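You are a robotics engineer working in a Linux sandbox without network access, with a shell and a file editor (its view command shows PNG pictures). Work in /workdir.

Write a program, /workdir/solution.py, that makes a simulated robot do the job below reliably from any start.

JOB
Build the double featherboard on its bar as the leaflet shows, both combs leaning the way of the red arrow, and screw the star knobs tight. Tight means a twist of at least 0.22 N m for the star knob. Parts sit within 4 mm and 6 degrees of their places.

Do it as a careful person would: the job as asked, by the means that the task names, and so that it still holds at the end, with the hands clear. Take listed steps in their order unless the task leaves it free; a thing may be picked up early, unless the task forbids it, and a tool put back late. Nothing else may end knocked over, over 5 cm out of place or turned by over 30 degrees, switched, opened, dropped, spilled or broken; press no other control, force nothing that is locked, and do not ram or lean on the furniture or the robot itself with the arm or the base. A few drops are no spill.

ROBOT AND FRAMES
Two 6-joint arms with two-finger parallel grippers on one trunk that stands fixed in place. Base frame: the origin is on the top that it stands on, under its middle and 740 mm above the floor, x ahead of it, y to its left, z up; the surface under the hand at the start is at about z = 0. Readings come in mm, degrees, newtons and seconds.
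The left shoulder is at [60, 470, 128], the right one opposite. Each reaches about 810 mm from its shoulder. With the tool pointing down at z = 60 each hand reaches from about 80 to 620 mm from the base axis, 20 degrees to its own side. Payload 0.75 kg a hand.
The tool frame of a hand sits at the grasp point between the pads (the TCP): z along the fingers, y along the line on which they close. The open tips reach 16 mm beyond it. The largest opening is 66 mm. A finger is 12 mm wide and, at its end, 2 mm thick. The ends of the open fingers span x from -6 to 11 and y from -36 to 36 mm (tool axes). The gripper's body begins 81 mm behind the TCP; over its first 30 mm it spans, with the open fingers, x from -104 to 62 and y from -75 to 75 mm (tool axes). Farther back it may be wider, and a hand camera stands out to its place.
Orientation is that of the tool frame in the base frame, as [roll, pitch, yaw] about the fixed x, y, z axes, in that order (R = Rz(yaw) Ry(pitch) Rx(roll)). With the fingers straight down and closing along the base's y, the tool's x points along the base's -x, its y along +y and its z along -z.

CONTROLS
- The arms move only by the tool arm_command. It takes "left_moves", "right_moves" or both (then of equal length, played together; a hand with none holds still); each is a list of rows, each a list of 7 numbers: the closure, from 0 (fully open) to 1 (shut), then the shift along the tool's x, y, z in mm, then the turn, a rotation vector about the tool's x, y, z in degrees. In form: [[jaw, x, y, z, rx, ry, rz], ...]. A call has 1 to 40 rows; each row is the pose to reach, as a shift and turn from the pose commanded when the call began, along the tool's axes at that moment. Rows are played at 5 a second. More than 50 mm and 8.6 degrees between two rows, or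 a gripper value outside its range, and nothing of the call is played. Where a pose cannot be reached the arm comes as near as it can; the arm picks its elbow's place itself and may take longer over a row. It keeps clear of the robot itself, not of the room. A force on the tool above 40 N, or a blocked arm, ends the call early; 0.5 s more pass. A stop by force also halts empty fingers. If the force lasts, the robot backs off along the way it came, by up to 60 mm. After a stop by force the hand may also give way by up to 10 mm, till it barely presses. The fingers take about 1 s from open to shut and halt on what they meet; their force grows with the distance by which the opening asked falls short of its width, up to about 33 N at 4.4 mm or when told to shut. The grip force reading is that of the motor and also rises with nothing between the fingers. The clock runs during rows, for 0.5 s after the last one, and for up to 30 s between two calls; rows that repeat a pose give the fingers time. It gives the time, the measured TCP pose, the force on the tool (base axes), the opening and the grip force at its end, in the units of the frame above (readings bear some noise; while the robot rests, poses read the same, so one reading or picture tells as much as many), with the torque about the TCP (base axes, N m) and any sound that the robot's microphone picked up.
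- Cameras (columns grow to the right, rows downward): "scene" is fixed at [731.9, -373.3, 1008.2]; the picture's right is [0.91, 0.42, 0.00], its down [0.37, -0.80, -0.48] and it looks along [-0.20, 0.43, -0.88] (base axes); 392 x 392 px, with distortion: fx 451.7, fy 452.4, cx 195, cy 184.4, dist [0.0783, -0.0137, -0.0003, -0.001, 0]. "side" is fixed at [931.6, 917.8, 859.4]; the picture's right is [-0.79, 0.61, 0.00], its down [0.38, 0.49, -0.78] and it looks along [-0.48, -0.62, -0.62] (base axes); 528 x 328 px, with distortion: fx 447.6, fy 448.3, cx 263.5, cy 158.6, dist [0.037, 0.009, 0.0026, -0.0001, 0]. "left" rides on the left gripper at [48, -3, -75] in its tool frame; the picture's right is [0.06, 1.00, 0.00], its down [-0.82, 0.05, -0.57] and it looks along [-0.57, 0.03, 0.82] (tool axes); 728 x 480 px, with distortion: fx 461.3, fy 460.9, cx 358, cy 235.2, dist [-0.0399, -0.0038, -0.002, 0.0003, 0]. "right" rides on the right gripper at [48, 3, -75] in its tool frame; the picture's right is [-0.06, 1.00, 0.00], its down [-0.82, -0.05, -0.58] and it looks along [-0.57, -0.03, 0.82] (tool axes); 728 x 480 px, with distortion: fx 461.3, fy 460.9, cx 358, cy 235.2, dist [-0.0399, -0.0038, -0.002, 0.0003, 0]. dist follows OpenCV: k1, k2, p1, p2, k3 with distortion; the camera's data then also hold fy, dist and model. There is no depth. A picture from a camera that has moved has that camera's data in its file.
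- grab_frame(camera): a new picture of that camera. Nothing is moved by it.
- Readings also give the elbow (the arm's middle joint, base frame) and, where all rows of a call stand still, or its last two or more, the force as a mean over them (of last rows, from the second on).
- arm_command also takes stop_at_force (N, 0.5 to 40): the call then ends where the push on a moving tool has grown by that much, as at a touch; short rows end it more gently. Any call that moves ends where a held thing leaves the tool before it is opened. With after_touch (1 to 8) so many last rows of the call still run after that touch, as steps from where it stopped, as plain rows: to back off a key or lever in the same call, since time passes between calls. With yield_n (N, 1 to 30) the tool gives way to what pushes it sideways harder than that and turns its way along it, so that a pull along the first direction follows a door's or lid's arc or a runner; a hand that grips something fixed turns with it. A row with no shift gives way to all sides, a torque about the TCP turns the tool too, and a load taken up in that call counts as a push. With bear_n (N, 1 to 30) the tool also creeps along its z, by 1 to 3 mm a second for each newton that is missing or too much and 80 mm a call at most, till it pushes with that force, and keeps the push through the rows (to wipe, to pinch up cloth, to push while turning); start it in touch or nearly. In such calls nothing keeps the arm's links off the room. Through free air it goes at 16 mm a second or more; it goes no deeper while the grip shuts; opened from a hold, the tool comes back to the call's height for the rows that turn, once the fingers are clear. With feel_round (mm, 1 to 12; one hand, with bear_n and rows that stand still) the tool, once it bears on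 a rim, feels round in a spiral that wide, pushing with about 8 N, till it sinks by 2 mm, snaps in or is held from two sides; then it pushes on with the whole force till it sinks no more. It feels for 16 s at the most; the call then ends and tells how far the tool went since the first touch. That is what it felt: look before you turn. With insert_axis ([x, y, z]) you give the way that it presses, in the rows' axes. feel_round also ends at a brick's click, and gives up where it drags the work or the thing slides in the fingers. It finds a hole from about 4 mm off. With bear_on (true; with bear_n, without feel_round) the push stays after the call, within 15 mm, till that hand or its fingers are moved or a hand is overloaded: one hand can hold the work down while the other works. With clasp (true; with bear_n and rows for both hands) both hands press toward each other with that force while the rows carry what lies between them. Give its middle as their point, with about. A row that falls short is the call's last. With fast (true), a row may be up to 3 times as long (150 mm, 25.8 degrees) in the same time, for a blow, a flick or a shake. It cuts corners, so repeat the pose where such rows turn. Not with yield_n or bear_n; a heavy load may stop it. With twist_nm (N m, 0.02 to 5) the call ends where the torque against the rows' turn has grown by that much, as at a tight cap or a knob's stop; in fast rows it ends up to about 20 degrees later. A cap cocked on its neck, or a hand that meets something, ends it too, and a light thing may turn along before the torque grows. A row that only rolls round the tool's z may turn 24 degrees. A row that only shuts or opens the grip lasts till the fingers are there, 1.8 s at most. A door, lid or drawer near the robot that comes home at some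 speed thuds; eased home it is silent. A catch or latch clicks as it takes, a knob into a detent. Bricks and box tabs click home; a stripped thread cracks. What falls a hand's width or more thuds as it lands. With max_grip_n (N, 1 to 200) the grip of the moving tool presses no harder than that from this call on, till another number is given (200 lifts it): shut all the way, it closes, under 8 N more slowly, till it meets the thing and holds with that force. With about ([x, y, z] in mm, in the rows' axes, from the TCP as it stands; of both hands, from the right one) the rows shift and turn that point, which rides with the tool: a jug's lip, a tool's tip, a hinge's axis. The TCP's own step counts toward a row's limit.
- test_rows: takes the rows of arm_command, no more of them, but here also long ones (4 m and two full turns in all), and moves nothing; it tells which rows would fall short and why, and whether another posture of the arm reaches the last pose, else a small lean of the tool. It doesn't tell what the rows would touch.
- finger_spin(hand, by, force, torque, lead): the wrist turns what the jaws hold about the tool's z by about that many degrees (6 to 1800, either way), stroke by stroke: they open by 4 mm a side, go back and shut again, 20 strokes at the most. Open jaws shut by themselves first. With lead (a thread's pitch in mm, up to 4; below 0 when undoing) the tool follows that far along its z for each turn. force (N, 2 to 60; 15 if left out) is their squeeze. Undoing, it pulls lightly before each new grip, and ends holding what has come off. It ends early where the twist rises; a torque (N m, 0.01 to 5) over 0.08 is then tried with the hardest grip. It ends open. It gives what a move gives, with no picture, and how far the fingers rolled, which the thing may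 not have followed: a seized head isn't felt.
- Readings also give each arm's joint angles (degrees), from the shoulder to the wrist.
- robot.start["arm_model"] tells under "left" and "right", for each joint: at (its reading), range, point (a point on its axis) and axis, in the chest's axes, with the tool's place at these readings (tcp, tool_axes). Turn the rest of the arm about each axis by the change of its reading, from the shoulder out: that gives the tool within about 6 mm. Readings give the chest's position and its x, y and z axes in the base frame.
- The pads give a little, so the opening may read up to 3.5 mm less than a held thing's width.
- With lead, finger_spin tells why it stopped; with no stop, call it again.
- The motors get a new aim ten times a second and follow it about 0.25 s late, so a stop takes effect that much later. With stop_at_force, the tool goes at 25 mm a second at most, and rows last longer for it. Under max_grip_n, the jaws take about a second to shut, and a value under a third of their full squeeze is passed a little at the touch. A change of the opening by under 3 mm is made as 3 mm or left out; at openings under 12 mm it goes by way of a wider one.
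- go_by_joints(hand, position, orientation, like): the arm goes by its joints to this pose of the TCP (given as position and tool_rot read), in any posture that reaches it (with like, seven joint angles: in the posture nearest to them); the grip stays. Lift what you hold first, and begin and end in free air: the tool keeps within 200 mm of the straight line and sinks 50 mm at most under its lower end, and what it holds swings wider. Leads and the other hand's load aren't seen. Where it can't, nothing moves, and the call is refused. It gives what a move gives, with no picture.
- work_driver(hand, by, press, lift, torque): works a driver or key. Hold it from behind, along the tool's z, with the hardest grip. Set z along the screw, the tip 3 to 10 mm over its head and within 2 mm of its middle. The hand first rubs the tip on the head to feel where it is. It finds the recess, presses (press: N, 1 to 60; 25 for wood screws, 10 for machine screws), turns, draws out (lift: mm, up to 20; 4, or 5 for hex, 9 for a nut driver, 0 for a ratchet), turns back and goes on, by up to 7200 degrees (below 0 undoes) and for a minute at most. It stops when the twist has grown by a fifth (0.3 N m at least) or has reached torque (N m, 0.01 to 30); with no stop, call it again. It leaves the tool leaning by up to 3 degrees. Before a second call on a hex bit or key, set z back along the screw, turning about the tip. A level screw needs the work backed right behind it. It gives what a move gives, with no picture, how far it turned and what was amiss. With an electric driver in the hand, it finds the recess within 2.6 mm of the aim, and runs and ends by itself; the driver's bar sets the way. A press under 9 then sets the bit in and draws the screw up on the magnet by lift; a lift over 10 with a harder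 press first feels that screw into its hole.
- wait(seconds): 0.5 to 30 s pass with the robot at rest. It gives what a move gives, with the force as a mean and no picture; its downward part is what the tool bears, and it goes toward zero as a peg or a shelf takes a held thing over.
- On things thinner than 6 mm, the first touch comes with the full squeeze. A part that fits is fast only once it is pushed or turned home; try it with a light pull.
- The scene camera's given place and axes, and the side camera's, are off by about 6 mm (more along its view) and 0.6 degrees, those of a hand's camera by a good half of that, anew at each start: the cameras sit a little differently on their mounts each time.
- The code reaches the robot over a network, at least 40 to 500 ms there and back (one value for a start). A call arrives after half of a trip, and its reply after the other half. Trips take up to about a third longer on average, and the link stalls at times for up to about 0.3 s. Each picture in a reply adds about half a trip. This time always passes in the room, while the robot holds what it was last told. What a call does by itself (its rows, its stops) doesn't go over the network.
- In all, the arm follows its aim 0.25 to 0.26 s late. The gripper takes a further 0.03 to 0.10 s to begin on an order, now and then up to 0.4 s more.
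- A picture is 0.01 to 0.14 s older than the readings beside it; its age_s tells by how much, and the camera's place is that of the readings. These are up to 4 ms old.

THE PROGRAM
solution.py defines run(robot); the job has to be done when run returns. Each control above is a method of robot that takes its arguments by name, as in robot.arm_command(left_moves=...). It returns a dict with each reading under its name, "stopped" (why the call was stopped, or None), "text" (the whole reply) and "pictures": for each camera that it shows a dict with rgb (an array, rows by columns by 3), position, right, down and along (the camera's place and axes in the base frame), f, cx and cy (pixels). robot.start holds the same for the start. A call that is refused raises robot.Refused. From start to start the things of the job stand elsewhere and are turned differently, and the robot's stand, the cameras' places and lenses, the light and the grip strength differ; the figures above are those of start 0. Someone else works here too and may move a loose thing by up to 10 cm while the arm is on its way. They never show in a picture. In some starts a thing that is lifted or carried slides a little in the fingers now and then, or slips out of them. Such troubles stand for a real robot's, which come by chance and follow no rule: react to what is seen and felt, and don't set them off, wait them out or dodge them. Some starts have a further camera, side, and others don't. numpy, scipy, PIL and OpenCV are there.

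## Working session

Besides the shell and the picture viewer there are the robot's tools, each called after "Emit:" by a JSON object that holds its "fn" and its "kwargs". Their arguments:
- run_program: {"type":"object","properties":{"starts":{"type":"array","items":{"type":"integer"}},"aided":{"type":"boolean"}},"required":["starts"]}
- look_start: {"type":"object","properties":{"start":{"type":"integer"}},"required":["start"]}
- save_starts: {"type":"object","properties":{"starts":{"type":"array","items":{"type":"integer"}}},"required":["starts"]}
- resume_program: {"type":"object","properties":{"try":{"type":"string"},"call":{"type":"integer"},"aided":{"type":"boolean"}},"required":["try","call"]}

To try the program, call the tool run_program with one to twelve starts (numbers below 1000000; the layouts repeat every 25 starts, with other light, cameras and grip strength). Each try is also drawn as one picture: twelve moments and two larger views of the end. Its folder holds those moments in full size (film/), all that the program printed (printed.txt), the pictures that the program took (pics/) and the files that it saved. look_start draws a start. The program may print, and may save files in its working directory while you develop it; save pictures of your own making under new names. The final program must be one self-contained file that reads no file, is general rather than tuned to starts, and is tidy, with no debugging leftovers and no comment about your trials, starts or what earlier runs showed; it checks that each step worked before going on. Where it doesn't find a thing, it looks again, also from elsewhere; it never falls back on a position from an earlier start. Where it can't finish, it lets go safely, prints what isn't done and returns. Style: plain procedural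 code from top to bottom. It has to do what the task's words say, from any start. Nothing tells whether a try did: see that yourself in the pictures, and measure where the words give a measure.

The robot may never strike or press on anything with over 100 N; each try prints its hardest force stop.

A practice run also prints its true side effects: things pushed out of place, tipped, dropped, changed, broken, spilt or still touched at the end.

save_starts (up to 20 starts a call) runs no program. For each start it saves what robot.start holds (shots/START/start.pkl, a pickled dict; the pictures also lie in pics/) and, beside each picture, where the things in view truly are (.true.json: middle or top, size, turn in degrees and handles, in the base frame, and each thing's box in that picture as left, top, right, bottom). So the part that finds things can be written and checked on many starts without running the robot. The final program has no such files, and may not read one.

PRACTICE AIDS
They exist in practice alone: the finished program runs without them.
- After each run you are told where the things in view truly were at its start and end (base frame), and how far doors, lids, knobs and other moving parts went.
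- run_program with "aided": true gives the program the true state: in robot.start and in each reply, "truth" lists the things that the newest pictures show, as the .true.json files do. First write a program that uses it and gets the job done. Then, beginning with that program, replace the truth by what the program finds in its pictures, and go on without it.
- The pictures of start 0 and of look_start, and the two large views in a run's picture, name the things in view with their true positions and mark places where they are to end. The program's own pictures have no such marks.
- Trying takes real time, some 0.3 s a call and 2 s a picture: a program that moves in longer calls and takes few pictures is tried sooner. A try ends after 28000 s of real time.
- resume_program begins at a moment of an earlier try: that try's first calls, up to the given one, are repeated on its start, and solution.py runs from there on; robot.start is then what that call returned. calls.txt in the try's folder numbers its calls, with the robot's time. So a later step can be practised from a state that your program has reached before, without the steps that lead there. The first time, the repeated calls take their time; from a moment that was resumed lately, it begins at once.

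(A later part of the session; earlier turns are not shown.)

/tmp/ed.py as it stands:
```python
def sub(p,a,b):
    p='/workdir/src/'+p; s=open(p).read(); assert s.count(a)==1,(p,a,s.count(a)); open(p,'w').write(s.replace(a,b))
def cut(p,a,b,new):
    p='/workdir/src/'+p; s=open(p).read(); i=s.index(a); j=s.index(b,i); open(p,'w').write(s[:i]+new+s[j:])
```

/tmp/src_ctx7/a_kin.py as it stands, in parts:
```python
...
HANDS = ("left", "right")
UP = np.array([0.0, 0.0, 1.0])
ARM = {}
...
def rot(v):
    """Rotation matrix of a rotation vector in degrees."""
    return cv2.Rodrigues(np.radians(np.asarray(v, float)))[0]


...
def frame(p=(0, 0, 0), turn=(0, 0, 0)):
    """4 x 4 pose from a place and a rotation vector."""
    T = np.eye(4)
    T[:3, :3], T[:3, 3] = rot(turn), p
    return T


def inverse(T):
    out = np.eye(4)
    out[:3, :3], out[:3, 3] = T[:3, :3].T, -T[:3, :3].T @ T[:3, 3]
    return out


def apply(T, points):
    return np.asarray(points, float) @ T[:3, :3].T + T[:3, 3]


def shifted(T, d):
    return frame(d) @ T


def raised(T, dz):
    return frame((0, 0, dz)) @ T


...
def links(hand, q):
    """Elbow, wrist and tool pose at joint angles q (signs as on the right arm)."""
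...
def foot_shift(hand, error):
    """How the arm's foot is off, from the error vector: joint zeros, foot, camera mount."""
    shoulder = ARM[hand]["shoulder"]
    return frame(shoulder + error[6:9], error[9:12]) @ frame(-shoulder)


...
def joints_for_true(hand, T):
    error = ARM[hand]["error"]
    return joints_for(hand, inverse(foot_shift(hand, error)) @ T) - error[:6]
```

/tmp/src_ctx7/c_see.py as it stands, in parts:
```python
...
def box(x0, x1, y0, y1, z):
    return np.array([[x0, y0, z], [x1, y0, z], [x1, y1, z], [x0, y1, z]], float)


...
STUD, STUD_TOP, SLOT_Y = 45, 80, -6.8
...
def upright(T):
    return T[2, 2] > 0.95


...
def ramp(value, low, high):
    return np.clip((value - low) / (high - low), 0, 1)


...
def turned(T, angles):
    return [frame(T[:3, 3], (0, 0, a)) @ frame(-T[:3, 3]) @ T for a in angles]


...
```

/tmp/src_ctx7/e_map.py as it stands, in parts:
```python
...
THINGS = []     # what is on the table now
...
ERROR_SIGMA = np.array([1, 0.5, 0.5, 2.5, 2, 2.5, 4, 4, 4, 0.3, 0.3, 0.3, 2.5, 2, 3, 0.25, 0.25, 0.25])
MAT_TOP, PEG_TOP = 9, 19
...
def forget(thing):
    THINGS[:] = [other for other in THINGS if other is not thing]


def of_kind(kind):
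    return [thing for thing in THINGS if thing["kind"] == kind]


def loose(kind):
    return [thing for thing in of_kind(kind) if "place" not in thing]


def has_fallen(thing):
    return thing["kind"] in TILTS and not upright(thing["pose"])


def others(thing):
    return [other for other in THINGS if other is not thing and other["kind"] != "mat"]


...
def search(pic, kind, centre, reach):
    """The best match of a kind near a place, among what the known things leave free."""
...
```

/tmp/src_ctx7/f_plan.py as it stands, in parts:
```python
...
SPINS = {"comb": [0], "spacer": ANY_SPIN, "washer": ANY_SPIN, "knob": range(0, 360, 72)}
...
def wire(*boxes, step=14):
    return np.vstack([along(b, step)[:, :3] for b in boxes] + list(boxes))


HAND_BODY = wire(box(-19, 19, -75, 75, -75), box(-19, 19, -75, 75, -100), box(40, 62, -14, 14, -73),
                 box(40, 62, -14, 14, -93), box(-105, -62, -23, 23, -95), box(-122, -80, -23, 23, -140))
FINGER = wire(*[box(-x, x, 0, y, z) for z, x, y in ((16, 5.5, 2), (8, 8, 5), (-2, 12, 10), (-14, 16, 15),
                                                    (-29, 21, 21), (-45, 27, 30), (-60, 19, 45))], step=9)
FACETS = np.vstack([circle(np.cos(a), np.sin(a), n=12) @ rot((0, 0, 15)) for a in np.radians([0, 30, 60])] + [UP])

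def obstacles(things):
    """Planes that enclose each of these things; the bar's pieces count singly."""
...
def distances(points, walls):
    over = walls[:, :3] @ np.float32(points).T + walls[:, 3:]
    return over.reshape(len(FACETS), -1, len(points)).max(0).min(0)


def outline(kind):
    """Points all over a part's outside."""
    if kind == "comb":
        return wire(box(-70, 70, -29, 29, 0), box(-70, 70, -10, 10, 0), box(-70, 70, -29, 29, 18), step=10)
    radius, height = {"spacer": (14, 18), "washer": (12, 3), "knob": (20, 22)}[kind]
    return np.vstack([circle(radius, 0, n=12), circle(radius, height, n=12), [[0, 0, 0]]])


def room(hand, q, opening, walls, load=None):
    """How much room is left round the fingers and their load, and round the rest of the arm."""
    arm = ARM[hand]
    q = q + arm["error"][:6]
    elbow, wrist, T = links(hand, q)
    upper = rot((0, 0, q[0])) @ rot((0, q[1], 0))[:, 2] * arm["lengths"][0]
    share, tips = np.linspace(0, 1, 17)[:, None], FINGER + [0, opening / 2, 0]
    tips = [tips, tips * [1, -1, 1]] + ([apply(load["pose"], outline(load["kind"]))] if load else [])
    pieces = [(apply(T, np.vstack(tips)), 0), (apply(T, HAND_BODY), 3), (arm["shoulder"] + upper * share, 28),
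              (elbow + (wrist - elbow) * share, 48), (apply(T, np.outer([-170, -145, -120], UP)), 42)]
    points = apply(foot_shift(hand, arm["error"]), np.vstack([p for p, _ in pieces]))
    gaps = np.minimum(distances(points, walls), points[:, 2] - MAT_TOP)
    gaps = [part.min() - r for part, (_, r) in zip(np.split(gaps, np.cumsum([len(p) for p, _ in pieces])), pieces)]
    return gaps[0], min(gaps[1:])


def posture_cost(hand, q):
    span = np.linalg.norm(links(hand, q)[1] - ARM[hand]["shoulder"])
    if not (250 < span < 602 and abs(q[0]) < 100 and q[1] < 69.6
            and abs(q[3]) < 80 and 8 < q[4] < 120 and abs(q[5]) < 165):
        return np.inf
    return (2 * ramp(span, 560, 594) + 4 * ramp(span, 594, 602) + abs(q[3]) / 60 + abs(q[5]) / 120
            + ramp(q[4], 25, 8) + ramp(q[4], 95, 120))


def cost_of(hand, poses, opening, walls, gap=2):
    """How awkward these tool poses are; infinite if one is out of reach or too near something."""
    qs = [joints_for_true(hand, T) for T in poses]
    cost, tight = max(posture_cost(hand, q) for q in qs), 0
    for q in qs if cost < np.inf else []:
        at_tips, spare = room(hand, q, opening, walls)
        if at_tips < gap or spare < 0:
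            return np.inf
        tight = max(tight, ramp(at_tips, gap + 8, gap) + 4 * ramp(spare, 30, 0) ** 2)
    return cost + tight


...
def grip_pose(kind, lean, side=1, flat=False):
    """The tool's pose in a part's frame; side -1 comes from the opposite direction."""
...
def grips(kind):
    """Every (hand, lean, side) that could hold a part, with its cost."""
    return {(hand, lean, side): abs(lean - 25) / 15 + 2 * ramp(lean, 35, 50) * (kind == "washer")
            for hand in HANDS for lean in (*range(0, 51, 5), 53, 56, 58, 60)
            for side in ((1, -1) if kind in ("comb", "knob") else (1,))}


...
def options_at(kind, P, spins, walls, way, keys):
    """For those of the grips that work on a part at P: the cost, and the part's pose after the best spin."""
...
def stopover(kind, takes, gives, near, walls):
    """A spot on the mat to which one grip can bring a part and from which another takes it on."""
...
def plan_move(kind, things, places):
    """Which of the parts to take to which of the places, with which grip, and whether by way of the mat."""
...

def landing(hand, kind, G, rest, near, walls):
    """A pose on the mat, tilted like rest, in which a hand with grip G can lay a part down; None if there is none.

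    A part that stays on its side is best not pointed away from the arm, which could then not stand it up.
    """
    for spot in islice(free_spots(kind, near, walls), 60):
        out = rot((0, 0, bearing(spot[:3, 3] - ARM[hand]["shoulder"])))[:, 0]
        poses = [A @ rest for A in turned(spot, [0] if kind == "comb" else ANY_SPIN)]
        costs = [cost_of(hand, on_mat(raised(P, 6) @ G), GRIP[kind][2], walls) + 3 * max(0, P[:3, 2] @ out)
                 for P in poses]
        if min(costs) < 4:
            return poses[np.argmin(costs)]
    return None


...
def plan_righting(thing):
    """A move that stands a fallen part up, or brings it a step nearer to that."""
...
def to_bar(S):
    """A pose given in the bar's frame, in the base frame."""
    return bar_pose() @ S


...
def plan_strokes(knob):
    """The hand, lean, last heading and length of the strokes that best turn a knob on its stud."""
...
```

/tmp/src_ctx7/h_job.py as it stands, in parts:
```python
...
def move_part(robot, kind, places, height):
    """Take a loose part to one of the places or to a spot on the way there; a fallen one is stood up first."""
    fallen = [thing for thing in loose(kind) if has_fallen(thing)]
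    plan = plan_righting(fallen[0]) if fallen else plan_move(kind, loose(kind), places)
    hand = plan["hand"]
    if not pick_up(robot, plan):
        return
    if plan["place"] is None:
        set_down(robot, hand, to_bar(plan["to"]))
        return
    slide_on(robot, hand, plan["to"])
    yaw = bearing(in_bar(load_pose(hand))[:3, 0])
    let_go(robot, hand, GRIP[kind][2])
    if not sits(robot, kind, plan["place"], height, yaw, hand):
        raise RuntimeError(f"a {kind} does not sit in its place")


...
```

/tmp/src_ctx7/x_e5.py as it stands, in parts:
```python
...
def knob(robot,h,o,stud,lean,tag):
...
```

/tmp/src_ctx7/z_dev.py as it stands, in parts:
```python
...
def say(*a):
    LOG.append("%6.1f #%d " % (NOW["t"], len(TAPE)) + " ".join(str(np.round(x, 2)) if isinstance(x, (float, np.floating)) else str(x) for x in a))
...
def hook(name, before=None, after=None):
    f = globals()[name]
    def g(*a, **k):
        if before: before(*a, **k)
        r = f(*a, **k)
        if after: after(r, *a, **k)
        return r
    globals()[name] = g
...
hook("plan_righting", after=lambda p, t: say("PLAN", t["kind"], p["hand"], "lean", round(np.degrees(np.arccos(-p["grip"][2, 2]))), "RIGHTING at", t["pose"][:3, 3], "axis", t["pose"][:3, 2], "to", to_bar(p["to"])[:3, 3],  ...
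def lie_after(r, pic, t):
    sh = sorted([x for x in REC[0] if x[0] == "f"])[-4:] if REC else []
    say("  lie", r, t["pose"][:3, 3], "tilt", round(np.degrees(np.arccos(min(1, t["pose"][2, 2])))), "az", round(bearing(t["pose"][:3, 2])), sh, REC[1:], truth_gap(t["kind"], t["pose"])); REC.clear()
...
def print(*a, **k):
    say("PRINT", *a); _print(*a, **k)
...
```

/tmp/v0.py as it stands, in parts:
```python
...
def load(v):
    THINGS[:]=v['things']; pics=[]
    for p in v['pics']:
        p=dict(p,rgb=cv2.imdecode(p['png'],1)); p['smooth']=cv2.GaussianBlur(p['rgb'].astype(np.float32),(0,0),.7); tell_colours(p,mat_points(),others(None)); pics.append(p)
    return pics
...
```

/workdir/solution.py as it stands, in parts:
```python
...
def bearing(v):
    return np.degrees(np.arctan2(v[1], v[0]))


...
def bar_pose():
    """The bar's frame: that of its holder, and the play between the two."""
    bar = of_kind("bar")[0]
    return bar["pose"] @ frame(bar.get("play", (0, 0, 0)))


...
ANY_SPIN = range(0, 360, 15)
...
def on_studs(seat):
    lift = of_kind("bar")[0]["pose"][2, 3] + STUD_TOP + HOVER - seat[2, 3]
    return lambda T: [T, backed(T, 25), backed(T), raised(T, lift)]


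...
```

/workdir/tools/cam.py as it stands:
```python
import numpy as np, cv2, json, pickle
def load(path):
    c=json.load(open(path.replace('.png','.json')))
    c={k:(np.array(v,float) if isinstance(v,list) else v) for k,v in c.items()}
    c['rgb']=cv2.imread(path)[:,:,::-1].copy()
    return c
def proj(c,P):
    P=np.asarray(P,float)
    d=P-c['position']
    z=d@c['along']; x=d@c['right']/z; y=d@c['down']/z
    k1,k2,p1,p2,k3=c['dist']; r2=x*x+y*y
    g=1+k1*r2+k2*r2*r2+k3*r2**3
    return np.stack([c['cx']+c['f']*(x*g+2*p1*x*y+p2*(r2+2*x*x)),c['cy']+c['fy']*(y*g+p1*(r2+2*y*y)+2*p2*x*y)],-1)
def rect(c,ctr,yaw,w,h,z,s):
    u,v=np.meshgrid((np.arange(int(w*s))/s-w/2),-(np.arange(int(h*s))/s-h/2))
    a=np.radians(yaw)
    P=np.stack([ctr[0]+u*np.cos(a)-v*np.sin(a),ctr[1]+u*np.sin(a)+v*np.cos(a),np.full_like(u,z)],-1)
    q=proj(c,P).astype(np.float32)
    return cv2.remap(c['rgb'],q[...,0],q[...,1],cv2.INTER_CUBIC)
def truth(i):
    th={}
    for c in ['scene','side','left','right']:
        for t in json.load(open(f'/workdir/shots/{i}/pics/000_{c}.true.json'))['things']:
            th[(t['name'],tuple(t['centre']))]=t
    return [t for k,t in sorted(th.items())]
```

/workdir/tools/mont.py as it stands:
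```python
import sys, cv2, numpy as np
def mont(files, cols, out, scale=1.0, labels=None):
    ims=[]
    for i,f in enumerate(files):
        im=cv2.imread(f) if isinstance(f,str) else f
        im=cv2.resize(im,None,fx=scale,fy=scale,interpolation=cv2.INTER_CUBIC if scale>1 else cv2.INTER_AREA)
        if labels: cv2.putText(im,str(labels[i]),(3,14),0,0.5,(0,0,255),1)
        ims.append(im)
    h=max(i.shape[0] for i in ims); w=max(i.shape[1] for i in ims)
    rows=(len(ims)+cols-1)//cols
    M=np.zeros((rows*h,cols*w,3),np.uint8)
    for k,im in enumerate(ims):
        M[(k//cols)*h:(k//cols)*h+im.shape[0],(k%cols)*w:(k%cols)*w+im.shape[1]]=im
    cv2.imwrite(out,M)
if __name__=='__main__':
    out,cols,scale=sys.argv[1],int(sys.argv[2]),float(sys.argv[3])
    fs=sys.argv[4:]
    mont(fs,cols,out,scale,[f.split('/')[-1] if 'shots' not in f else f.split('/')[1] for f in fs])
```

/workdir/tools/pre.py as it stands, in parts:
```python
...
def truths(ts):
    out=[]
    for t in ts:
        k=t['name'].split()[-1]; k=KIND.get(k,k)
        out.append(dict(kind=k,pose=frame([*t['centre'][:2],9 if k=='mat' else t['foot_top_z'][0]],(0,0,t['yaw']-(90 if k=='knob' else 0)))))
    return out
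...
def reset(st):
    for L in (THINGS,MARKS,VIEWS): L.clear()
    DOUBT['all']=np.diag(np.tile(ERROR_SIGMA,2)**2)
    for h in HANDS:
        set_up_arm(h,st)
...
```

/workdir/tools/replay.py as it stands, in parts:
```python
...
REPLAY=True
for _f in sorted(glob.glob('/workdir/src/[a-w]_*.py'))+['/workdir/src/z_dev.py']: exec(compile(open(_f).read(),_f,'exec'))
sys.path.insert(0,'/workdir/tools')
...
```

```bash
cd /workdir && cp -r src /tmp/src_v040 && OMP_NUM_THREADS=1 python3 tools/d1.py > /tmp/d1_before.txt; python3 - <<'E'
exec(open('/tmp/ed.py').read())
cut('f_plan.py','FINGER = wire(','FACETS =','''# A finger's sections from its root to its tip: the place along it, half its width, and its thickness.
SECTIONS = [(-75, 19, 45), (-60, 19, 45), (-45, 27, 30), (-29, 21, 21), (-14, 16, 15), (-2, 12, 10), (8, 8, 5),
            (16, 5.5, 2)]
FINGER = wire(*[box(-x, x, 0, y, z) for a, b in zip(SECTIONS, SECTIONS[1:])
                for z, x, y in np.linspace(b, a, 3 if a[0] > -40 else 1, endpoint=False)], step=9)
''')
cut('f_plan.py','def room(','def posture_cost','''def room(hand, q, opening, walls, load=None):
    """How much room is left round the fingers and their load, under them, and round the rest of the arm."""
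    arm = ARM[hand]
    q = q + arm["error"][:6]
    elbow, wrist, T = links(hand, q)
    upper = rot((0, 0, q[0])) @ rot((0, q[1], 0))[:, 2] * arm["lengths"][0]
    share, tips = np.linspace(0, 1, 17)[:, None], FINGER + [0, opening / 2, 0]
    tips = np.vstack([tips, tips * [1, -1, 1]] + ([apply(load["pose"], outline(load["kind"]))] if load else []))
    pieces = [(apply(T, tips), 0), (apply(T, HAND_BODY), 3), (arm["shoulder"] + upper * share, 28),
              (elbow + (wrist - elbow) * share, 48), (apply(T, np.outer([-170, -145, -120], UP)), 42)]
    points = apply(foot_shift(hand, arm["error"]), np.vstack([p for p, _ in pieces]))
    radii = np.concatenate([np.full(len(p), r) for p, r in pieces])
    gaps = np.c_[distances(points, walls), points[:, 2] - MAT_TOP] - radii[:, None]
    return (*gaps[:len(tips)].min(0), gaps[len(tips):].min())


''')
sub('f_plan.py','''        at_tips, spare = room(hand, q, opening, walls)
        if at_tips < gap or spare < 0:
            return np.inf
        tight = max(tight, ramp(at_tips, gap + 8, gap) + 4 * ramp(spare, 30, 0) ** 2)
''','''        *at_tips, spare = room(hand, q, opening, walls)
        if min(at_tips) < gap or spare < 0:
            return np.inf
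        beside, under = ramp(np.array(at_tips), gap + 8, gap)
        tight = max(tight, under + beside * (1 + 3 * under) + 4 * ramp(spare, 30, 0) ** 2)
''')
E
OMP_NUM_THREADS=1 timeout 400 python3 tools/d6.py | tee /tmp/d6_after.txt
```

```text
 0 4s c:l15  s:l25 r25(washer 9.9/9.5)  c:r30  w:r25 l25  k:l30 l25 
 1 4s c:l30  s:l25 r30(comb 8.7/8.6)  c:r40  w:l25 r35  k:l40 l30 
 2 4s c:l5  s:l25 r35  c:r5>r40  w:l25 r35  k:r50 l25 
 3 4s c:l30  s:l25 r30  c:r40  w:l25 r35  k:r35 l30 
 4 4s c:l5  s:l25 r35(washer 10.3/9.8)  c:r40  w:l25 r30  k:r35 l25 
 5 5s c:l15>l35  s:l25 r35  c:r15>r40  w:l25 r35  k:r53(comb 10.8/8.6) r35 
 6 4s c:r25  s:l25 r25(washer 10.1/9.9)  c:l15  w:l25 r25  k:l25 r25 
 7 4s c:l15  s:l25 r30  c:r15>r40  w:l25 r30  k:l53 l25 
 8 4s c:l25  s:l25 r30  c:r0>r40  w:l25 r35  k:l53 r40 
 9 4s c:r40  s:l25 r30  c:l15  w:l25 r35  k:r56 l40 
10 4s c:l25  s:l25 r30  c:r40  w:l25 r35  k:r50 r58 
11 4s c:l30  s:l25(washer 10.5/9.9) r35  c:r40  w:l25 r35  k:l45 l25 
12 4s c:l5  s:l25 r30  c:r5>l35  w:l25 r35  k:l45 l25 
13 5s c:l5  s:l20(washer 10.2/9.8) r35  c:r5>r40  w:l25 r35  k:r45 l30 
14 4s c:l35  s:l25 r30  c:r5>r40  w:l25 r35  k:r56 r35 
15 4s c:r25  s:r25 l35  c:l45  w:r25 l35  k:r45 l35 
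16 4s c:l5  s:l25 r35  c:r40  w:l25 r35  k:l0(comb 10.2/9.9) l30 
17 4s c:r40  s:l25 r30  c:l15  w:l25 r30  k:l45 r35 
18 4s c:l5  s:l25 r35(washer 10.5/9.9)  c:r40  w:l25 r35  k:l35 l25 
19 4s c:l30  s:l25 r35  c:r40  w:l25 r35  k:r50(comb 4.5/2.2) l40 
20 4s c:l5  s:l25 r30  c:r15>l35  w:l25 r35  k:r53 l25 
21 4s c:l30  s:l25 r30  c:r40  w:l25 r30  k:l45 l40 
22 5s c:r5>r40  s:l25 r30  c:l15>l25  w:l25 r35  k:l50 r30 
23 4s c:l30  s:l25 r30  c:r15>r40  w:l25 r35  k:l40 r35 
24 4s c:l5  s:l25 r35  c:r5>l35  w:l25 r35  k:r53 l40 
```

```bash
cd /workdir && python3 - <<'E'
exec(open('/tmp/ed.py').read())
sub('f_plan.py','np.linspace(b, a, 3 if a[0] > -40 else 1, endpoint=False)','np.linspace(b, a, 3, endpoint=False)')
sub('f_plan.py','''        beside, under = ramp(np.array(at_tips), gap + 8, gap)
''','''        # Close to the mat the neighbours are loose parts, which the least touch would upset.
        beside, under = ramp(np.array(at_tips), gap + 8, gap)
''')
E
OMP_NUM_THREADS=1 timeout 280 python3 tools/d6.py > /tmp/d6_after2.txt; diff <(cut -c7- /tmp/d6_after.txt) <(cut -c7- /tmp/d6_after2.txt); cut -c1-6 /tmp/d6_after2.txt | tr '\n' ' '; OMP_NUM_THREADS=1 timeout 280 python3 tools/d1.py > /tmp/d1_after.txt; diff <(sed 's/ [0-9]*s / /; s/.*k:/k:/' /tmp/d1_before.txt) <(sed 's/ [0-9]*s / /; s/.*k:/k:/' /tmp/d1_after.txt)
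```

```text
6c6
< c:l15>l35  s:l25 r35  c:r15>r40  w:l25 r35  k:r53(comb 10.8/8.6) r35 
---
> c:l15>l35  s:l25 r35  c:r15>r40  w:l25 r35  k:r53(comb 7.9/8.6) r35 
20c20
< c:l30  s:l25 r35  c:r40  w:l25 r35  k:r50(comb 4.5/2.2) l40 
---
> c:l30  s:l25 r35  c:r40  w:l25 r35  k:r50(comb 2.2/2.2) l40 
 0 5s   1 4s   2 5s   3 4s   4 4s   5 5s   6 4s   7 5s   8 5s   9 4s  10 4s  11 4s  12 5s  13 5s  14 5s  15 4s  16 5s  17 4s  18 5s  19 4s  20 5s  21 4s  22 6s  23 5s  24 5s  17c17
< k:l25/0 [l20 0 72]l30/0 [l20 0 72]
---
> k:l0/0 [l20 0 72]l30/0 [l20 0 72]
```

```bash
cd /workdir && cat > /tmp/d7.py <<'E'
exec(open('/workdir/tools/pre.py').read())
from cam import truth
LV=[("comb", 9.6,9.6), ("spacer", 27.6,27.6), ("comb", 45.6,45.6), ("washer", 63.6,74.5)]
def stack(i,k):
    st=pickle.load(open(f'shots/{i}/start.pkl','rb')); reset(st); rng=np.random.default_rng(k)
    for t in truths(truth(i)): THINGS.append(t)
    bar=of_kind('bar')[0]['pose']
    for kind,z,zr in LV:
        for x in ((0,) if kind=='comb' else (STUD,-STUD)):
            t=loose(kind)[0]
            if kind=='washer': THINGS.append(dict(kind='peg',pose=frame((*t['pose'][:2,3],9))))
            t['pose']=bar@frame((x,-SLOT_Y*(kind=='comb')+(rng.normal(0,1.2) if k and kind=='comb' else 0),z)); t['place']=1
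    if k:
        for h in HANDS: ARM[h]['error']=rng.normal(0,1,18)*ERROR_SIGMA*0.8
        for t in loose('knob'): t['pose']=shifted(t['pose'],[*rng.normal(0,1,2),0])
def job(a):
    stack(*a); places=[frame((x,0,74)) for x in (STUD,-STUD)]; s=''
    for k in range(6):
        if not places: break
        try: p=plan_move('knob',loose('knob'),places)
        except RuntimeError: return a,s+'FAIL'
        s+='%s%d%s'%(p['hand'][0],round(np.degrees(np.arccos(-p['grip'][2,2]))),' ' if p['place'] is not None else '>'); p['thing']['pose']=to_bar(p['to'])
        if p['place'] is not None:
            p['thing']['place']=1; places=[S for S in places if S is not p['place']]
            try: plan_strokes(p['thing'])
            except RuntimeError: s+='[FAIL]'
            p['thing']['pose']=raised(p['thing']['pose'],-7.7)
    return a,s
if __name__=='__main__':
    stack(19,0); print([t['pose'][:3,3] for t in of_kind('knob')+of_kind('bar')])
    for t in loose('knob'):
        o=options_at('knob',t['pose'],SPINS['knob'],obstacles(others(t)),on_mat,grips('knob')); print({k:round(v[0],1) for k,v in o.items()})
    from multiprocessing import Pool
    R=list(Pool(2).imap(job,[(i,k) for i in range(25) for k in range(1,13)]))
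    from collections import Counter
    for i in range(25):
        c=Counter(s for a,s in R if a[0]==i)
        if any('FAIL' in s or '>' in s for s in c): print(i,dict(c))
E
OMP_NUM_THREADS=1 timeout 560 python3 /tmp/d7.py
```

```text
[array([635.,  72.,   9.]), array([642., -11.,   9.]), array([505.,  45.,   9.])]
{('left', 35, 1): np.float64(4.5), ('left', 40, 1): np.float64(3.9), ('left', 40, -1): np.float64(8.2), ('left', 45, 1): np.float64(3.5), ('left', 45, -1): np.float64(5.5), ('left', 50, -1): np.float64(5.1), ('left', 53, -1): np.float64(4.9), ('left', 56, -1): np.float64(4.4), ('left', 58, -1): np.float64(4.6), ('left', 60, -1): np.float64(5.3)}
{('right', 45, 1): np.float64(8.2), ('right', 50, 1): np.float64(5.5)}
10 {'r50 r60 ': 5, 'r50 r58 ': 5, 'r50 r56 ': 1, 'r50 FAIL': 1}
```

```bash
cd /workdir && cat > /tmp/d8.py <<'E'
src=open('/tmp/d7.py').read().split("if __name__")[0]
import sys
if sys.argv[1]=='old': src=src.replace("exec(open('/workdir/tools/pre.py').read())","exec(open('/workdir/tools/pre.py').read().replace('/workdir/src/','/tmp/src_v040/'))")
exec(src)
from multiprocessing import Pool
from collections import Counter
L=[int(a) for a in sys.argv[3:]]
R=list(Pool(2).imap(job,[(i,k) for i in L for k in range(1,int(sys.argv[2])+1)]))
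for i in L:
    print(i,dict(Counter(s for a,s in R if a[0]==i)),[a[1] for a,s in R if a[0]==i and 'FAIL' in s])
E
OMP_NUM_THREADS=1 timeout 280 python3 /tmp/d8.py old 50 10 19 9 14; OMP_NUM_THREADS=1 timeout 280 python3 /tmp/d8.py new 50 10 19 9 14
```

```text
10 {'r50 r60 ': 19, 'r50 r58 ': 22, 'r50 FAIL': 5, 'r50 l60 ': 3, 'r45 r56 ': 1} [7, 27, 28, 45, 46]
19 {'r50 l40 ': 44, 'r45 l40 ': 4, 'l45 r56 ': 1, 'l45 r53 ': 1} []
9 {'r56 l40 ': 29, 'r53 l40 ': 16, 'r58 l40 ': 4, 'r45 l40 ': 1} []
14 {'r56 r35 ': 38, 'r58 r35 ': 8, 'r58 r40 ': 3, 'r53 r35 ': 1} []
10 {'r50 r60 ': 19, 'r50 r58 ': 21, 'r50 r56 ': 1, 'r50 FAIL': 5, 'r50 l60 ': 3, 'r45 r56 ': 1} [7, 27, 28, 45, 46]
19 {'r45 l40 ': 17, 'r50 l40 ': 25, 'l45 r56 ': 2, 'l40 r53 ': 3, 'l40 r56 ': 1, 'l45 r53 ': 2} []
9 {'r56 l40 ': 29, 'r53 l40 ': 16, 'r58 l40 ': 4, 'r45 l40 ': 1} []
14 {'r56 r35 ': 38, 'r58 r35 ': 8, 'r58 r40 ': 3, 'r53 r35 ': 1} []
```

```bash
cd /workdir && diff -r /tmp/src_v040 src; cmp solution.py /tmp/solution_v040.py && echo "solution.py is the validated v040 build"; cat > /tmp/d9.py <<'E'
exec(open('/tmp/d7.py').read().split("if __name__")[0])
for k in (7,27,28,45,46):
    stack(10,k); places=[frame((x,0,74)) for x in (STUD,-STUD)]
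    print('--',k,'err right',ARM['right']['error'][:9].round(1))
    for t in loose('knob'):
        o=options_at('knob',t['pose'],SPINS['knob'],obstacles(others(t)),on_mat,grips('knob')); print(t['pose'][:2,3].round(),round(bearing(t['pose'][:3,0])),{(a[0][0],)+a[1:]:round(float(v[0]),1) for a,v in o.items()})
    p=plan_move('knob',loose('knob'),places); print('first',p['thing']['pose'][:2,3].round(),p['place'][:2,3])
    p['thing']['pose']=raised(to_bar(p['to']),-7.7); p['thing']['place']=1; places=[S for S in places if S is not p['place']]
    t=loose('knob')[0]
    for spins in (SPINS['knob'],range(0,360,9)):
        o=options_at('knob',t['pose'],spins,obstacles(others(t)),on_mat,grips('knob')); print('  take',len(spins),{(a[0][0],)+a[1:]:round(float(v[0]),1) for a,v in o.items()})
    S=bar_pose()@places[0]; o=options_at('knob',S,ANY_SPIN,obstacles(others(t)),on_studs(S),grips('knob')); print('  give',[(a[0][0],)+a[1:] for a in o if a[2]==1])
E
OMP_NUM_THREADS=1 timeout 280 python3 /tmp/d9.py
```

```text
diff -r /tmp/src_v040/f_plan.py src/f_plan.py
19,20c19,23
< FINGER = wire(*[box(-x, x, 0, y, z) for z, x, y in ((16, 5.5, 2), (8, 8, 5), (-2, 12, 10), (-14, 16, 15),
<                                                     (-29, 21, 21), (-45, 27, 30), (-60, 19, 45))], step=9)
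---
> # A finger's sections from its root to its tip: the place along it, half its width, and its thickness.
> SECTIONS = [(-75, 19, 45), (-60, 19, 45), (-45, 27, 30), (-29, 21, 21), (-14, 16, 15), (-2, 12, 10), (8, 8, 5),
>             (16, 5.5, 2)]
> FINGER = wire(*[box(-x, x, 0, y, z) for a, b in zip(SECTIONS, SECTIONS[1:])
>                 for z, x, y in np.linspace(b, a, 3, endpoint=False)], step=9)
48c51
<     """How much room is left round the fingers and their load, and round the rest of the arm."""
---
>     """How much room is left round the fingers and their load, under them, and round the rest of the arm."""
54,55c57,58
<     tips = [tips, tips * [1, -1, 1]] + ([apply(load["pose"], outline(load["kind"]))] if load else [])
<     pieces = [(apply(T, np.vstack(tips)), 0), (apply(T, HAND_BODY), 3), (arm["shoulder"] + upper * share, 28),
---
>     tips = np.vstack([tips, tips * [1, -1, 1]] + ([apply(load["pose"], outline(load["kind"]))] if load else []))
>     pieces = [(apply(T, tips), 0), (apply(T, HAND_BODY), 3), (arm["shoulder"] + upper * share, 28),
58,60c61,63
<     gaps = np.minimum(distances(points, walls), points[:, 2] - MAT_TOP)
<     gaps = [part.min() - r for part, (_, r) in zip(np.split(gaps, np.cumsum([len(p) for p, _ in pieces])), pieces)]
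<     return gaps[0], min(gaps[1:])
---
>     radii = np.concatenate([np.full(len(p), r) for p, r in pieces])
>     gaps = np.c_[distances(points, walls), points[:, 2] - MAT_TOP] - radii[:, None]
>     return (*gaps[:len(tips)].min(0), gaps[len(tips):].min())
77,78c80,81
<         at_tips, spare = room(hand, q, opening, walls)
<         if at_tips < gap or spare < 0:
---
>         *at_tips, spare = room(hand, q, opening, walls)
>         if min(at_tips) < gap or spare < 0:
80c83,85
<         tight = max(tight, ramp(at_tips, gap + 8, gap) + 4 * ramp(spare, 30, 0) ** 2)
---
>         # Close to the mat the neighbours are loose parts, which the least touch would upset.
>         beside, under = ramp(np.array(at_tips), gap + 8, gap)
>         tight = max(tight, under + beside * (1 + 3 * under) + 4 * ramp(spare, 30, 0) ** 2)
solution.py is the validated v040 build
-- 7 err right [-1.5 -0.1 -0.5  0.5  0.3 -0.4 -8.1 -1.7 -0.2]
[670.   8.] 39 {}
[677. -60.] -34 {('r', 50, 1): 3.1, ('r', 53, 1): 3.0, ('r', 56, 1): 3.4, ('r', 58, 1): 4.5}
first [677. -60.] [-45.   0.]
  take 5 {}
  take 40 {}
  give [('l', 10, 1), ('l', 15, 1), ('l', 20, 1), ('l', 25, 1), ('l', 30, 1), ('l', 35, 1), ('l', 40, 1), ('l', 45, 1), ('l', 50, 1), ('l', 53, 1), ('l', 56, 1), ('l', 58, 1), ('l', 60, 1), ('r', 45, 1), ('r', 50, 1), ('r', 53, 1), ('r', 56, 1), ('r', 58, 1), ('r', 60, 1)]
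-- 27 err right [-0.2 -0.1  0.2 -2.6  0.6  2.  -7.3  0.7 -4.9]
[672.   8.] 39 {}
[677. -61.] -34 {('r', 50, 1): 3.1, ('r', 53, 1): 3.0, ('r', 56, 1): 3.5, ('r', 58, 1): 4.6, ('r', 58, -1): 9.1, ('r', 60, -1): 8.4}
first [677. -61.] [-45.   0.]
  take 5 {}
  take 40 {}
  give [('l', 10, 1), ('l', 15, 1), ('l', 20, 1), ('l', 25, 1), ('l', 30, 1), ('l', 35, 1), ('l', 40, 1), ('l', 45, 1), ('l', 50, 1), ('l', 53, 1), ('l', 56, 1), ('l', 58, 1), ('l', 60, 1), ('r', 45, 1), ('r', 50, 1), ('r', 53, 1), ('r', 56, 1), ('r', 58, 1), ('r', 60, 1)]
-- 28 err right [ 0.2 -0.9  0.4 -0.6  1.1  3.5 -5.3 -1.1  3.9]
[671.   7.] 39 {}
[677. -62.] -34 {('r', 50, 1): 3.0, ('r', 53, 1): 3.0, ('r', 56, 1): 3.5, ('r', 60, -1): 8.0}
first [677. -62.] [-45.   0.]
  take 5 {}
  take 40 {}
  give [('l', 10, 1), ('l', 15, 1), ('l', 20, 1), ('l', 25, 1), ('l', 30, 1), ('l', 35, 1), ('l', 40, 1), ('l', 45, 1), ('l', 50, 1), ('l', 53, 1), ('l', 56, 1), ('l', 58, 1), ('l', 60, 1), ('r', 45, 1), ('r', 50, 1), ('r', 53, 1), ('r', 56, 1), ('r', 58, 1), ('r', 60, 1)]
-- 45 err right [-0.3 -0.4 -0.6 -1.6  2.3 -0.5 -5.8 -0.  -1.2]
[673.   9.] 39 {}
[675. -59.] -34 {('r', 50, 1): 2.9, ('r', 53, 1): 2.9, ('r', 56, 1): 3.5, ('r', 58, -1): 8.3, ('r', 60, -1): 7.6}
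first [675. -59.] [-45.   0.]
  take 5 {}
  take 40 {}
  give [('l', 10, 1), ('l', 15, 1), ('l', 20, 1), ('l', 25, 1), ('l', 30, 1), ('l', 35, 1), ('l', 40, 1), ('l', 45, 1), ('l', 50, 1), ('l', 53, 1), ('l', 56, 1), ('l', 58, 1), ('l', 60, 1), ('r', 45, 1), ('r', 50, 1), ('r', 53, 1), ('r', 56, 1), ('r', 58, 1), ('r', 60, 1)]
-- 46 err right [ 0.2 -0.5  0.   1.1  1.3 -4.  -1.3  1.6  6.2]
[672.   8.] 39 {}
[678. -59.] -34 {('r', 45, 1): 6.4, ('r', 50, 1): 2.7, ('r', 53, 1): 2.8, ('r', 56, 1): 3.5, ('r', 58, -1): 7.4, ('r', 60, -1): 6.9}
first [678. -59.] [-45.   0.]
  take 5 {}
  take 40 {}
  give [('l', 10, 1), ('l', 15, 1), ('l', 20, 1), ('l', 25, 1), ('l', 30, 1), ('l', 35, 1), ('l', 40, 1), ('l', 45, 1), ('l', 50, 1), ('l', 53, 1), ('l', 56, 1), ('l', 58, 1), ('l', 60, 1), ('r', 45, 1), ('r', 50, 1), ('r', 53, 1), ('r', 56, 1), ('r', 58, 1), ('r', 60, 1)]
```

```bash
cd /workdir && grep -h "ERR" runs/03[2-49]_start*/log.txt | python3 -c "
import sys,re,numpy as np
np.set_printoptions(precision=2,suppress=True,linewidth=200)
E=np.array([[float(x) for x in re.search(r'\[(.*)\]',l).group(1).split()] for l in sys.stdin]); print(len(E)); print('mean',E.mean(0)); print('sd  ',E.std(0)); print('max ',abs(E).max(0))"
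python3 - <<'E'
import pickle
st=pickle.load(open('/workdir/shots/10/start.pkl','rb')); print(st['arm_model']['right']['range'])
E
cat > /tmp/d10.py <<'E'
exec(open('/tmp/d7.py').read().split("if __name__")[0])
for k in (7,28,46):
    stack(10,k); t=min(loose('knob'),key=lambda t:abs(t['pose'][1,3]-8)); forget([o for o in loose('knob') if o is not t][0]); W=obstacles(others(t))
    for hand in HANDS:
      for lean in (56,60,63,66,70):
        best=[]
        for side in (1,-1):
          for A in turned(t['pose'],SPINS['knob']):
            T=A@grip_pose('knob',lean,side); q=joints_for_true(hand,T); w=T[:3,3]-200*T[:3,2]-ARM[hand]['shoulder']
            best.append((round(np.linalg.norm(w-ARM[hand]['error'][6:9]),1),side,q.round(1),np.round(room(hand,q,52,W),1)))
        print(k,hand,lean,*min(best,key=lambda b:b[0]))
E
OMP_NUM_THREADS=1 python3 /tmp/d10.py
```

```text
96
mean [-0.03 -0.04 -0.    0.13 -0.31  0.39  0.15 -0.2   0.79 -0.01  0.12 -0.   -0.41  0.39  0.05  0.07  0.04  0.03]
sd   [0.66 0.17 0.25 1.96 1.49 2.33 2.79 1.93 0.79 0.16 0.18 0.06 2.7  2.   3.49 0.21 0.17 0.12]
max  [ 1.78  0.43  0.58  5.68  3.14  5.43  6.93  5.82  3.17  0.45  0.55  0.16  6.93  5.15 10.67  0.62  0.37  0.29]
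[[-175.0, 175.0], [-104.0, 70.0], [0.0, 0.0], [2.0, 178.0], [-175.0, 175.0], [-105.0, 126.0], [-175.0, 175.0]]
7 left 56 591.3 1 [-37.5  65.2  36.5  12.4  23.1 -15.1] [ 40.4  10.1 -20.5]
7 left 60 583.3 1 [-37.6  63.4  42.7  18.7  15.1 -21.4] [ 38.9  10.2 -19.2]
7 left 63 578.1 1 [-37.6  62.6  46.1  29.1   9.8 -31.8] [ 37.5  10.3 -18.6]
7 left 66 573.6 1 [-37.7  62.2  48.9  55.6   5.7 -58.3] [ 36.8  10.4 -18.4]
7 left 70 568.7 1 [ -37.7   62.3   51.7  126.8    5.8 -129.5] [ 36.   10.6 -26.2]
7 right 56 608.0 1 [39.2 77.6 11.8  1.7 35.3 -2.1] [35.7 10.1 10. ]
7 right 60 600.0 1 [39.2 71.  27.4  3.  22.3 -3.4] [36.1 10.2  2.8]
7 right 63 594.7 1 [39.1 68.9 33.5  4.6 15.3 -5.1] [35.1 10.3 -2.6]
7 right 66 590.2 1 [39.1 67.8 37.7  8.   9.2 -8.5] [34.1 10.4 -8. ]
7 right 70 585.2 1 [ 39.1  67.3  41.6  34.4   2.3 -34.9] [ 33.5  10.6 -15. ]
28 left 56 590.4 1 [-37.7  64.9  36.9   9.5  22.8 -10.9] [ 41.2  10.1 -17.4]
28 left 60 582.5 1 [-37.8  63.1  42.9  16.5  14.8 -17.9] [ 39.6  10.2 -16. ]
28 left 63 577.3 1 [-37.8  62.4  46.3  27.9   9.7 -29.3] [ 37.   10.3 -15.5]
28 left 66 572.9 1 [-37.9  62.   49.   56.5   5.8 -57.9] [ 36.3  10.4 -18.1]
28 left 70 568.0 1 [ -37.9   62.1   51.8  124.4    6.3 -125.7] [ 35.5  10.6 -26.2]
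28 right 56 605.7 1 [37.7 78.6 10.9  2.3 34.1 -5.9] [38.3 10.1 10.1]
28 right 60 597.8 1 [37.6 70.6 29.4  3.7 19.6 -7.3] [36.9 10.2  2.8]
28 right 63 592.6 1 [37.6 68.9 34.7  5.3 13.  -9. ] [34.6 10.3 -2.6]
28 right 66 588.1 1 [ 37.6  68.   38.5   9.1   7.1 -12.7] [33.6 10.4 -8. ]
28 right 70 583.2 1 [ 37.6  67.6  42.2  54.4   0.5 -58.1] [ 32.9  10.6 -15. ]
46 left 56 593.1 1 [-37.8  65.6  35.1  13.4  24.2 -11.8] [ 43.   10.1 -20.3]
46 left 60 585.1 1 [-37.8  63.6  41.6  19.7  16.  -18.1] [ 41.1  10.2 -18.4]
46 left 63 579.9 1 [-37.9  62.8  45.2  29.6  10.6 -27.9] [ 38.4  10.3 -17.7]
46 left 66 575.4 1 [-37.9  62.4  48.1  53.4   6.4 -51.8] [ 37.6  10.4 -17.7]
46 left 70 570.5 1 [ -38.    62.3   51.   121.4    5.9 -119.8] [ 36.9  10.6 -26.2]
46 right 56 601.8 1 [37.3 72.2 24.2  1.2 27.1  1.2] [40.1 10.1 10.1]
46 right 60 593.9 1 [37.2 68.7 33.8  2.6 17.1 -0.2] [38.7 10.2  2.8]
46 right 63 588.7 1 [37.2 67.4 38.4  4.6 10.9 -2.2] [35.8 10.3 -2.6]
46 right 66 584.3 1 [37.2 66.7 41.8  9.9  5.2 -7.5] [35.  10.4 -8. ]
46 right 70 579.4 1 [  37.2   66.4   45.   113.4    0.1 -111. ] [ 34.3  10.6 -15. ]
```

```bash
cd /workdir && cat > /tmp/d11.py <<'E'
exec(open('/tmp/d7.py').read().split("if __name__")[0])
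def job(i):
    stack(i,0); bar=of_kind('bar')[0]['pose'][:2,3]; knob=loose('knob')[0]; forget(loose('knob')[1]); rng=np.random.default_rng(i); out=[]
    for x in np.arange(560,721,20):
        for y in np.arange(-160,241,25):
            knob['pose']=frame((x,y,9),(0,0,rng.random()*360)); far=min(np.linalg.norm((knob['pose'][:3,3]-ARM[h]['shoulder'])[:2]) for h in HANDS)
            if far>790 or x>bar[0]+45+150 or x<bar[0]+60: out.append(' '); continue
            ok=[any(options_at('knob',knob['pose'],sp,obstacles(W),on_mat,grips('knob')) for sp in (SPINS['knob'],range(0,360,9))) for W in (others(knob),[o for o in others(knob) if 'place' not in o])]
            out.append('.' if ok[0] else 'S' if ok[1] else 'X')
    return bar,np.array(out).reshape(9,-1)
K=[]
for i in range(25):
    stack(i,0); b=of_kind('bar')[0]['pose'][:2,3]
    K+=[(round(min(np.linalg.norm((t['pose'][:3,3]-ARM[h]['shoulder'])[:2]) for h in HANDS)),i,*t['pose'][:2,3].round().astype(int).tolist(),*b.astype(int).tolist()) for t in loose('knob')]
print(sorted(K)[::-1][:16]); print(sorted({k[4:] for k in K}))
from multiprocessing import Pool
for bar,m in Pool(2).imap(job,[10,15,12,6]):
    print(bar); print('\n'.join('%d '%x+' '.join(r) for x,r in zip(range(560,721,20),m)))
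E
OMP_NUM_THREADS=1 timeout 560 python3 /tmp/d11.py
```

```text
[(766, 10, 671, 8, 505, 45), (757, 14, 677, -32, 505, 45), (755, 20, 656, -6, 455, 95), (754, 8, 713, 94, 505, 45), (741, 19, 642, -11, 505, 45), (741, 10, 677, -60, 505, 45), (740, 5, 651, -24, 505, 45), (739, 22, 677, 64, 505, 45), (739, 9, 636, -7, 505, 45), (737, 2, 635, -9, 455, 95), (732, 24, 659, -50, 455, 95), (730, 17, 669, 67, 505, 45), (728, 15, 705, -132, 505, -55), (725, 11, 705, 139, 505, 45), (725, 7, 651, 50, 505, 45), (724, 21, 650, 51, 505, 45)]
[(455, -5), (455, 45), (455, 95), (505, -55), (505, 45)]
[505.  45.]
560                                  
580 . . . . . . . S S . . . . . . . .
600 . . . . . . . . S . . . . . . . .
620 . . . . . . . . . . . . . . . . .
640 . . . . . . . . . . . . . . . . .
660 . . . . . . . . . . . . . . . . .
680 . . . . . . . . . . . . . . . . .
700 . . . . . . X X . . . . . . . . .
720                                  
[505. -55.]
560                                  
580 . . . . S S S . . . . . . . . . .
600 . . . . S S . . . . . . . . . . .
620 . . . . . . . . . . . . . . . . .
640 . . . . . . . . . . . . . . . . .
660 . . . . . . . . . . . . . . . . .
680 . . . . . . . . . . . . . . . . .
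700 . . . . . . X X . . . . . . . . .
720                                  
[455.  95.]
560 . . . . . . . . . . . . . . . . .
580 . . . . . . . . . . . . . . . . .
600 . . . . . . . . . . . . . . . . .
620 . . . . . . . . . . . . . . . . .
640 . . . . . . . . . . . . . . . . .
660                                  
680                                  
700                                  
720                                  
[455.  -5.]
560 . . . . . . . . . . . . . . . . .
580 . . . . . . . . . . . . . . . . .
600 . . . . . . . . . . . . . . . . .
620 . . . . . . . . . . . . . . . . .
640 . . . . . . . . . . . . . . . . .
660                                  
680                                  
700                                  
720                                  
```

```bash
cd /workdir && python3 - <<'E'
exec(open('/tmp/ed.py').read())
sub('f_plan.py','''def landing(hand, kind, G, rest, near, walls):''','''def plan_clearing():
    """A move that fetches a knob from where the stacked combs would shut both hands out; None if none is needed."""
    stack, base = [{"kind": "comb", "pose": to_bar(frame((0, -SLOT_Y, z)))} for z in (9.6, 45.6)], grips("knob")
    for knob in loose("knob"):
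        P, walls = knob["pose"], obstacles(others(knob) + stack)
        if upright(P) and not options_at("knob", P, SPINS["knob"], walls, on_mat, base):
            takes = options_at("knob", P, SPINS["knob"], obstacles(others(knob)), on_mat, base)
            plans = stopover("knob", takes, dict.fromkeys(base, [0]), P[:3, 3], walls) if takes else []
            if plans:
                _, key, to = min(plans, key=lambda plan: plan[0])
                return {"thing": knob, "hand": key[0], "grip": grip_pose("knob", *key[1:]), "place": None,
                        "spin": inverse(P) @ takes[key][1], "to": inverse(bar_pose()) @ to}
    return None


def landing(hand, kind, G, rest, near, walls):''')
sub('h_job.py','''    """Take a loose part to one of the places or to a spot on the way there; a fallen one is stood up first."""
    fallen = [thing for thing in loose(kind) if has_fallen(thing)]
    plan = plan_righting(fallen[0]) if fallen else plan_move(kind, loose(kind), places)
''','''    """Take a loose part to one of the places, or make a move on the mat that has to come first."""
    fallen = [thing for thing in loose(kind) if has_fallen(thing)]
    first = plan_righting(fallen[0]) if fallen else plan_clearing() if kind == "comb" else None
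    plan = first or plan_move(kind, loose(kind), places)
''')
sub('z_dev.py','''def lie_after(''','''hook("plan_clearing", after=lambda p: p and say("PLAN knob", p["hand"], "lean", round(np.degrees(np.arccos(-p["grip"][2, 2]))), "CLEARING at", p["thing"]["pose"][:3, 3], "to", to_bar(p["to"])[:3, 3], "stop"))
def lie_after(''')
E
cat > /tmp/d12.py <<'E'
exec(open('/workdir/tools/pre.py').read())
from cam import truth
LV=[("comb", 9.6,9.6), ("spacer", 27.6,27.6), ("comb", 45.6,45.6), ("washer", 63.6,74.5), ("knob", 66.3,74)]
def job(a):
    i,k=a; st=pickle.load(open(f'shots/{i}/start.pkl','rb')); reset(st); rng=np.random.default_rng(k); s=''; t0=time.time()
    for t in truths(truth(i)): THINGS.append(t)
    for h in HANDS: ARM[h]['error']=rng.normal(0,1,18)*ERROR_SIGMA*0.8*(k>0)
    for kind,z,zr in LV:
        places=[frame((x,-SLOT_Y*(kind=='comb'),zr)) for x in ((0,) if kind=='comb' else (STUD,-STUD))]
        for _ in range(6):
            if not places: break
            p=kind=='comb' and plan_clearing()
            if p: s+='clear[%s%d z%d %s] '%(p['hand'][0],round(np.degrees(np.arccos(-p['grip'][2,2]))),z,to_bar(p['to'])[:2,3].round())
            try: p=p or plan_move(kind,loose(kind),places)
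            except RuntimeError: return a,s+'FAIL '+kind
            if kind=='washer' and p['thing']['pose'][2,3]>15: THINGS.append(dict(kind='peg',pose=frame((*p['thing']['pose'][:2,3],9))))
            p['thing']['pose']=to_bar(p['to'])
            if p['place'] is not None:
                p['thing']['place']=1; places=[S for S in places if S is not p['place']]
                if kind=='knob':
                    try: plan_strokes(p['thing'])
                    except RuntimeError: s+='[FAIL strokes]'
                p['thing']['pose']=raised(p['thing']['pose'],z-zr)
    return a,s
from multiprocessing import Pool
from collections import Counter
L=[int(a) for a in sys.argv[2:]] or range(25)
R=list(Pool(2).imap(job,[(i,k) for i in L for k in range(int(sys.argv[1]))]))
for i in L:
    c=Counter(s for a,s in R if a[0]==i)
    if set(c)!={''}: print(i,dict(c))
print(len(R),'plans,',sum('FAIL' in s for a,s in R),'fail')
E
OMP_NUM_THREADS=1 timeout 570 python3 /tmp/d12.py 60 10 19
```

```text
10 {'': 52, 'FAIL knob': 8}
120 plans, 8 fail
```

```bash
cd /workdir && OMP_NUM_THREADS=1 timeout 575 python3 /tmp/d12.py 7
```

```text
(no output)
```

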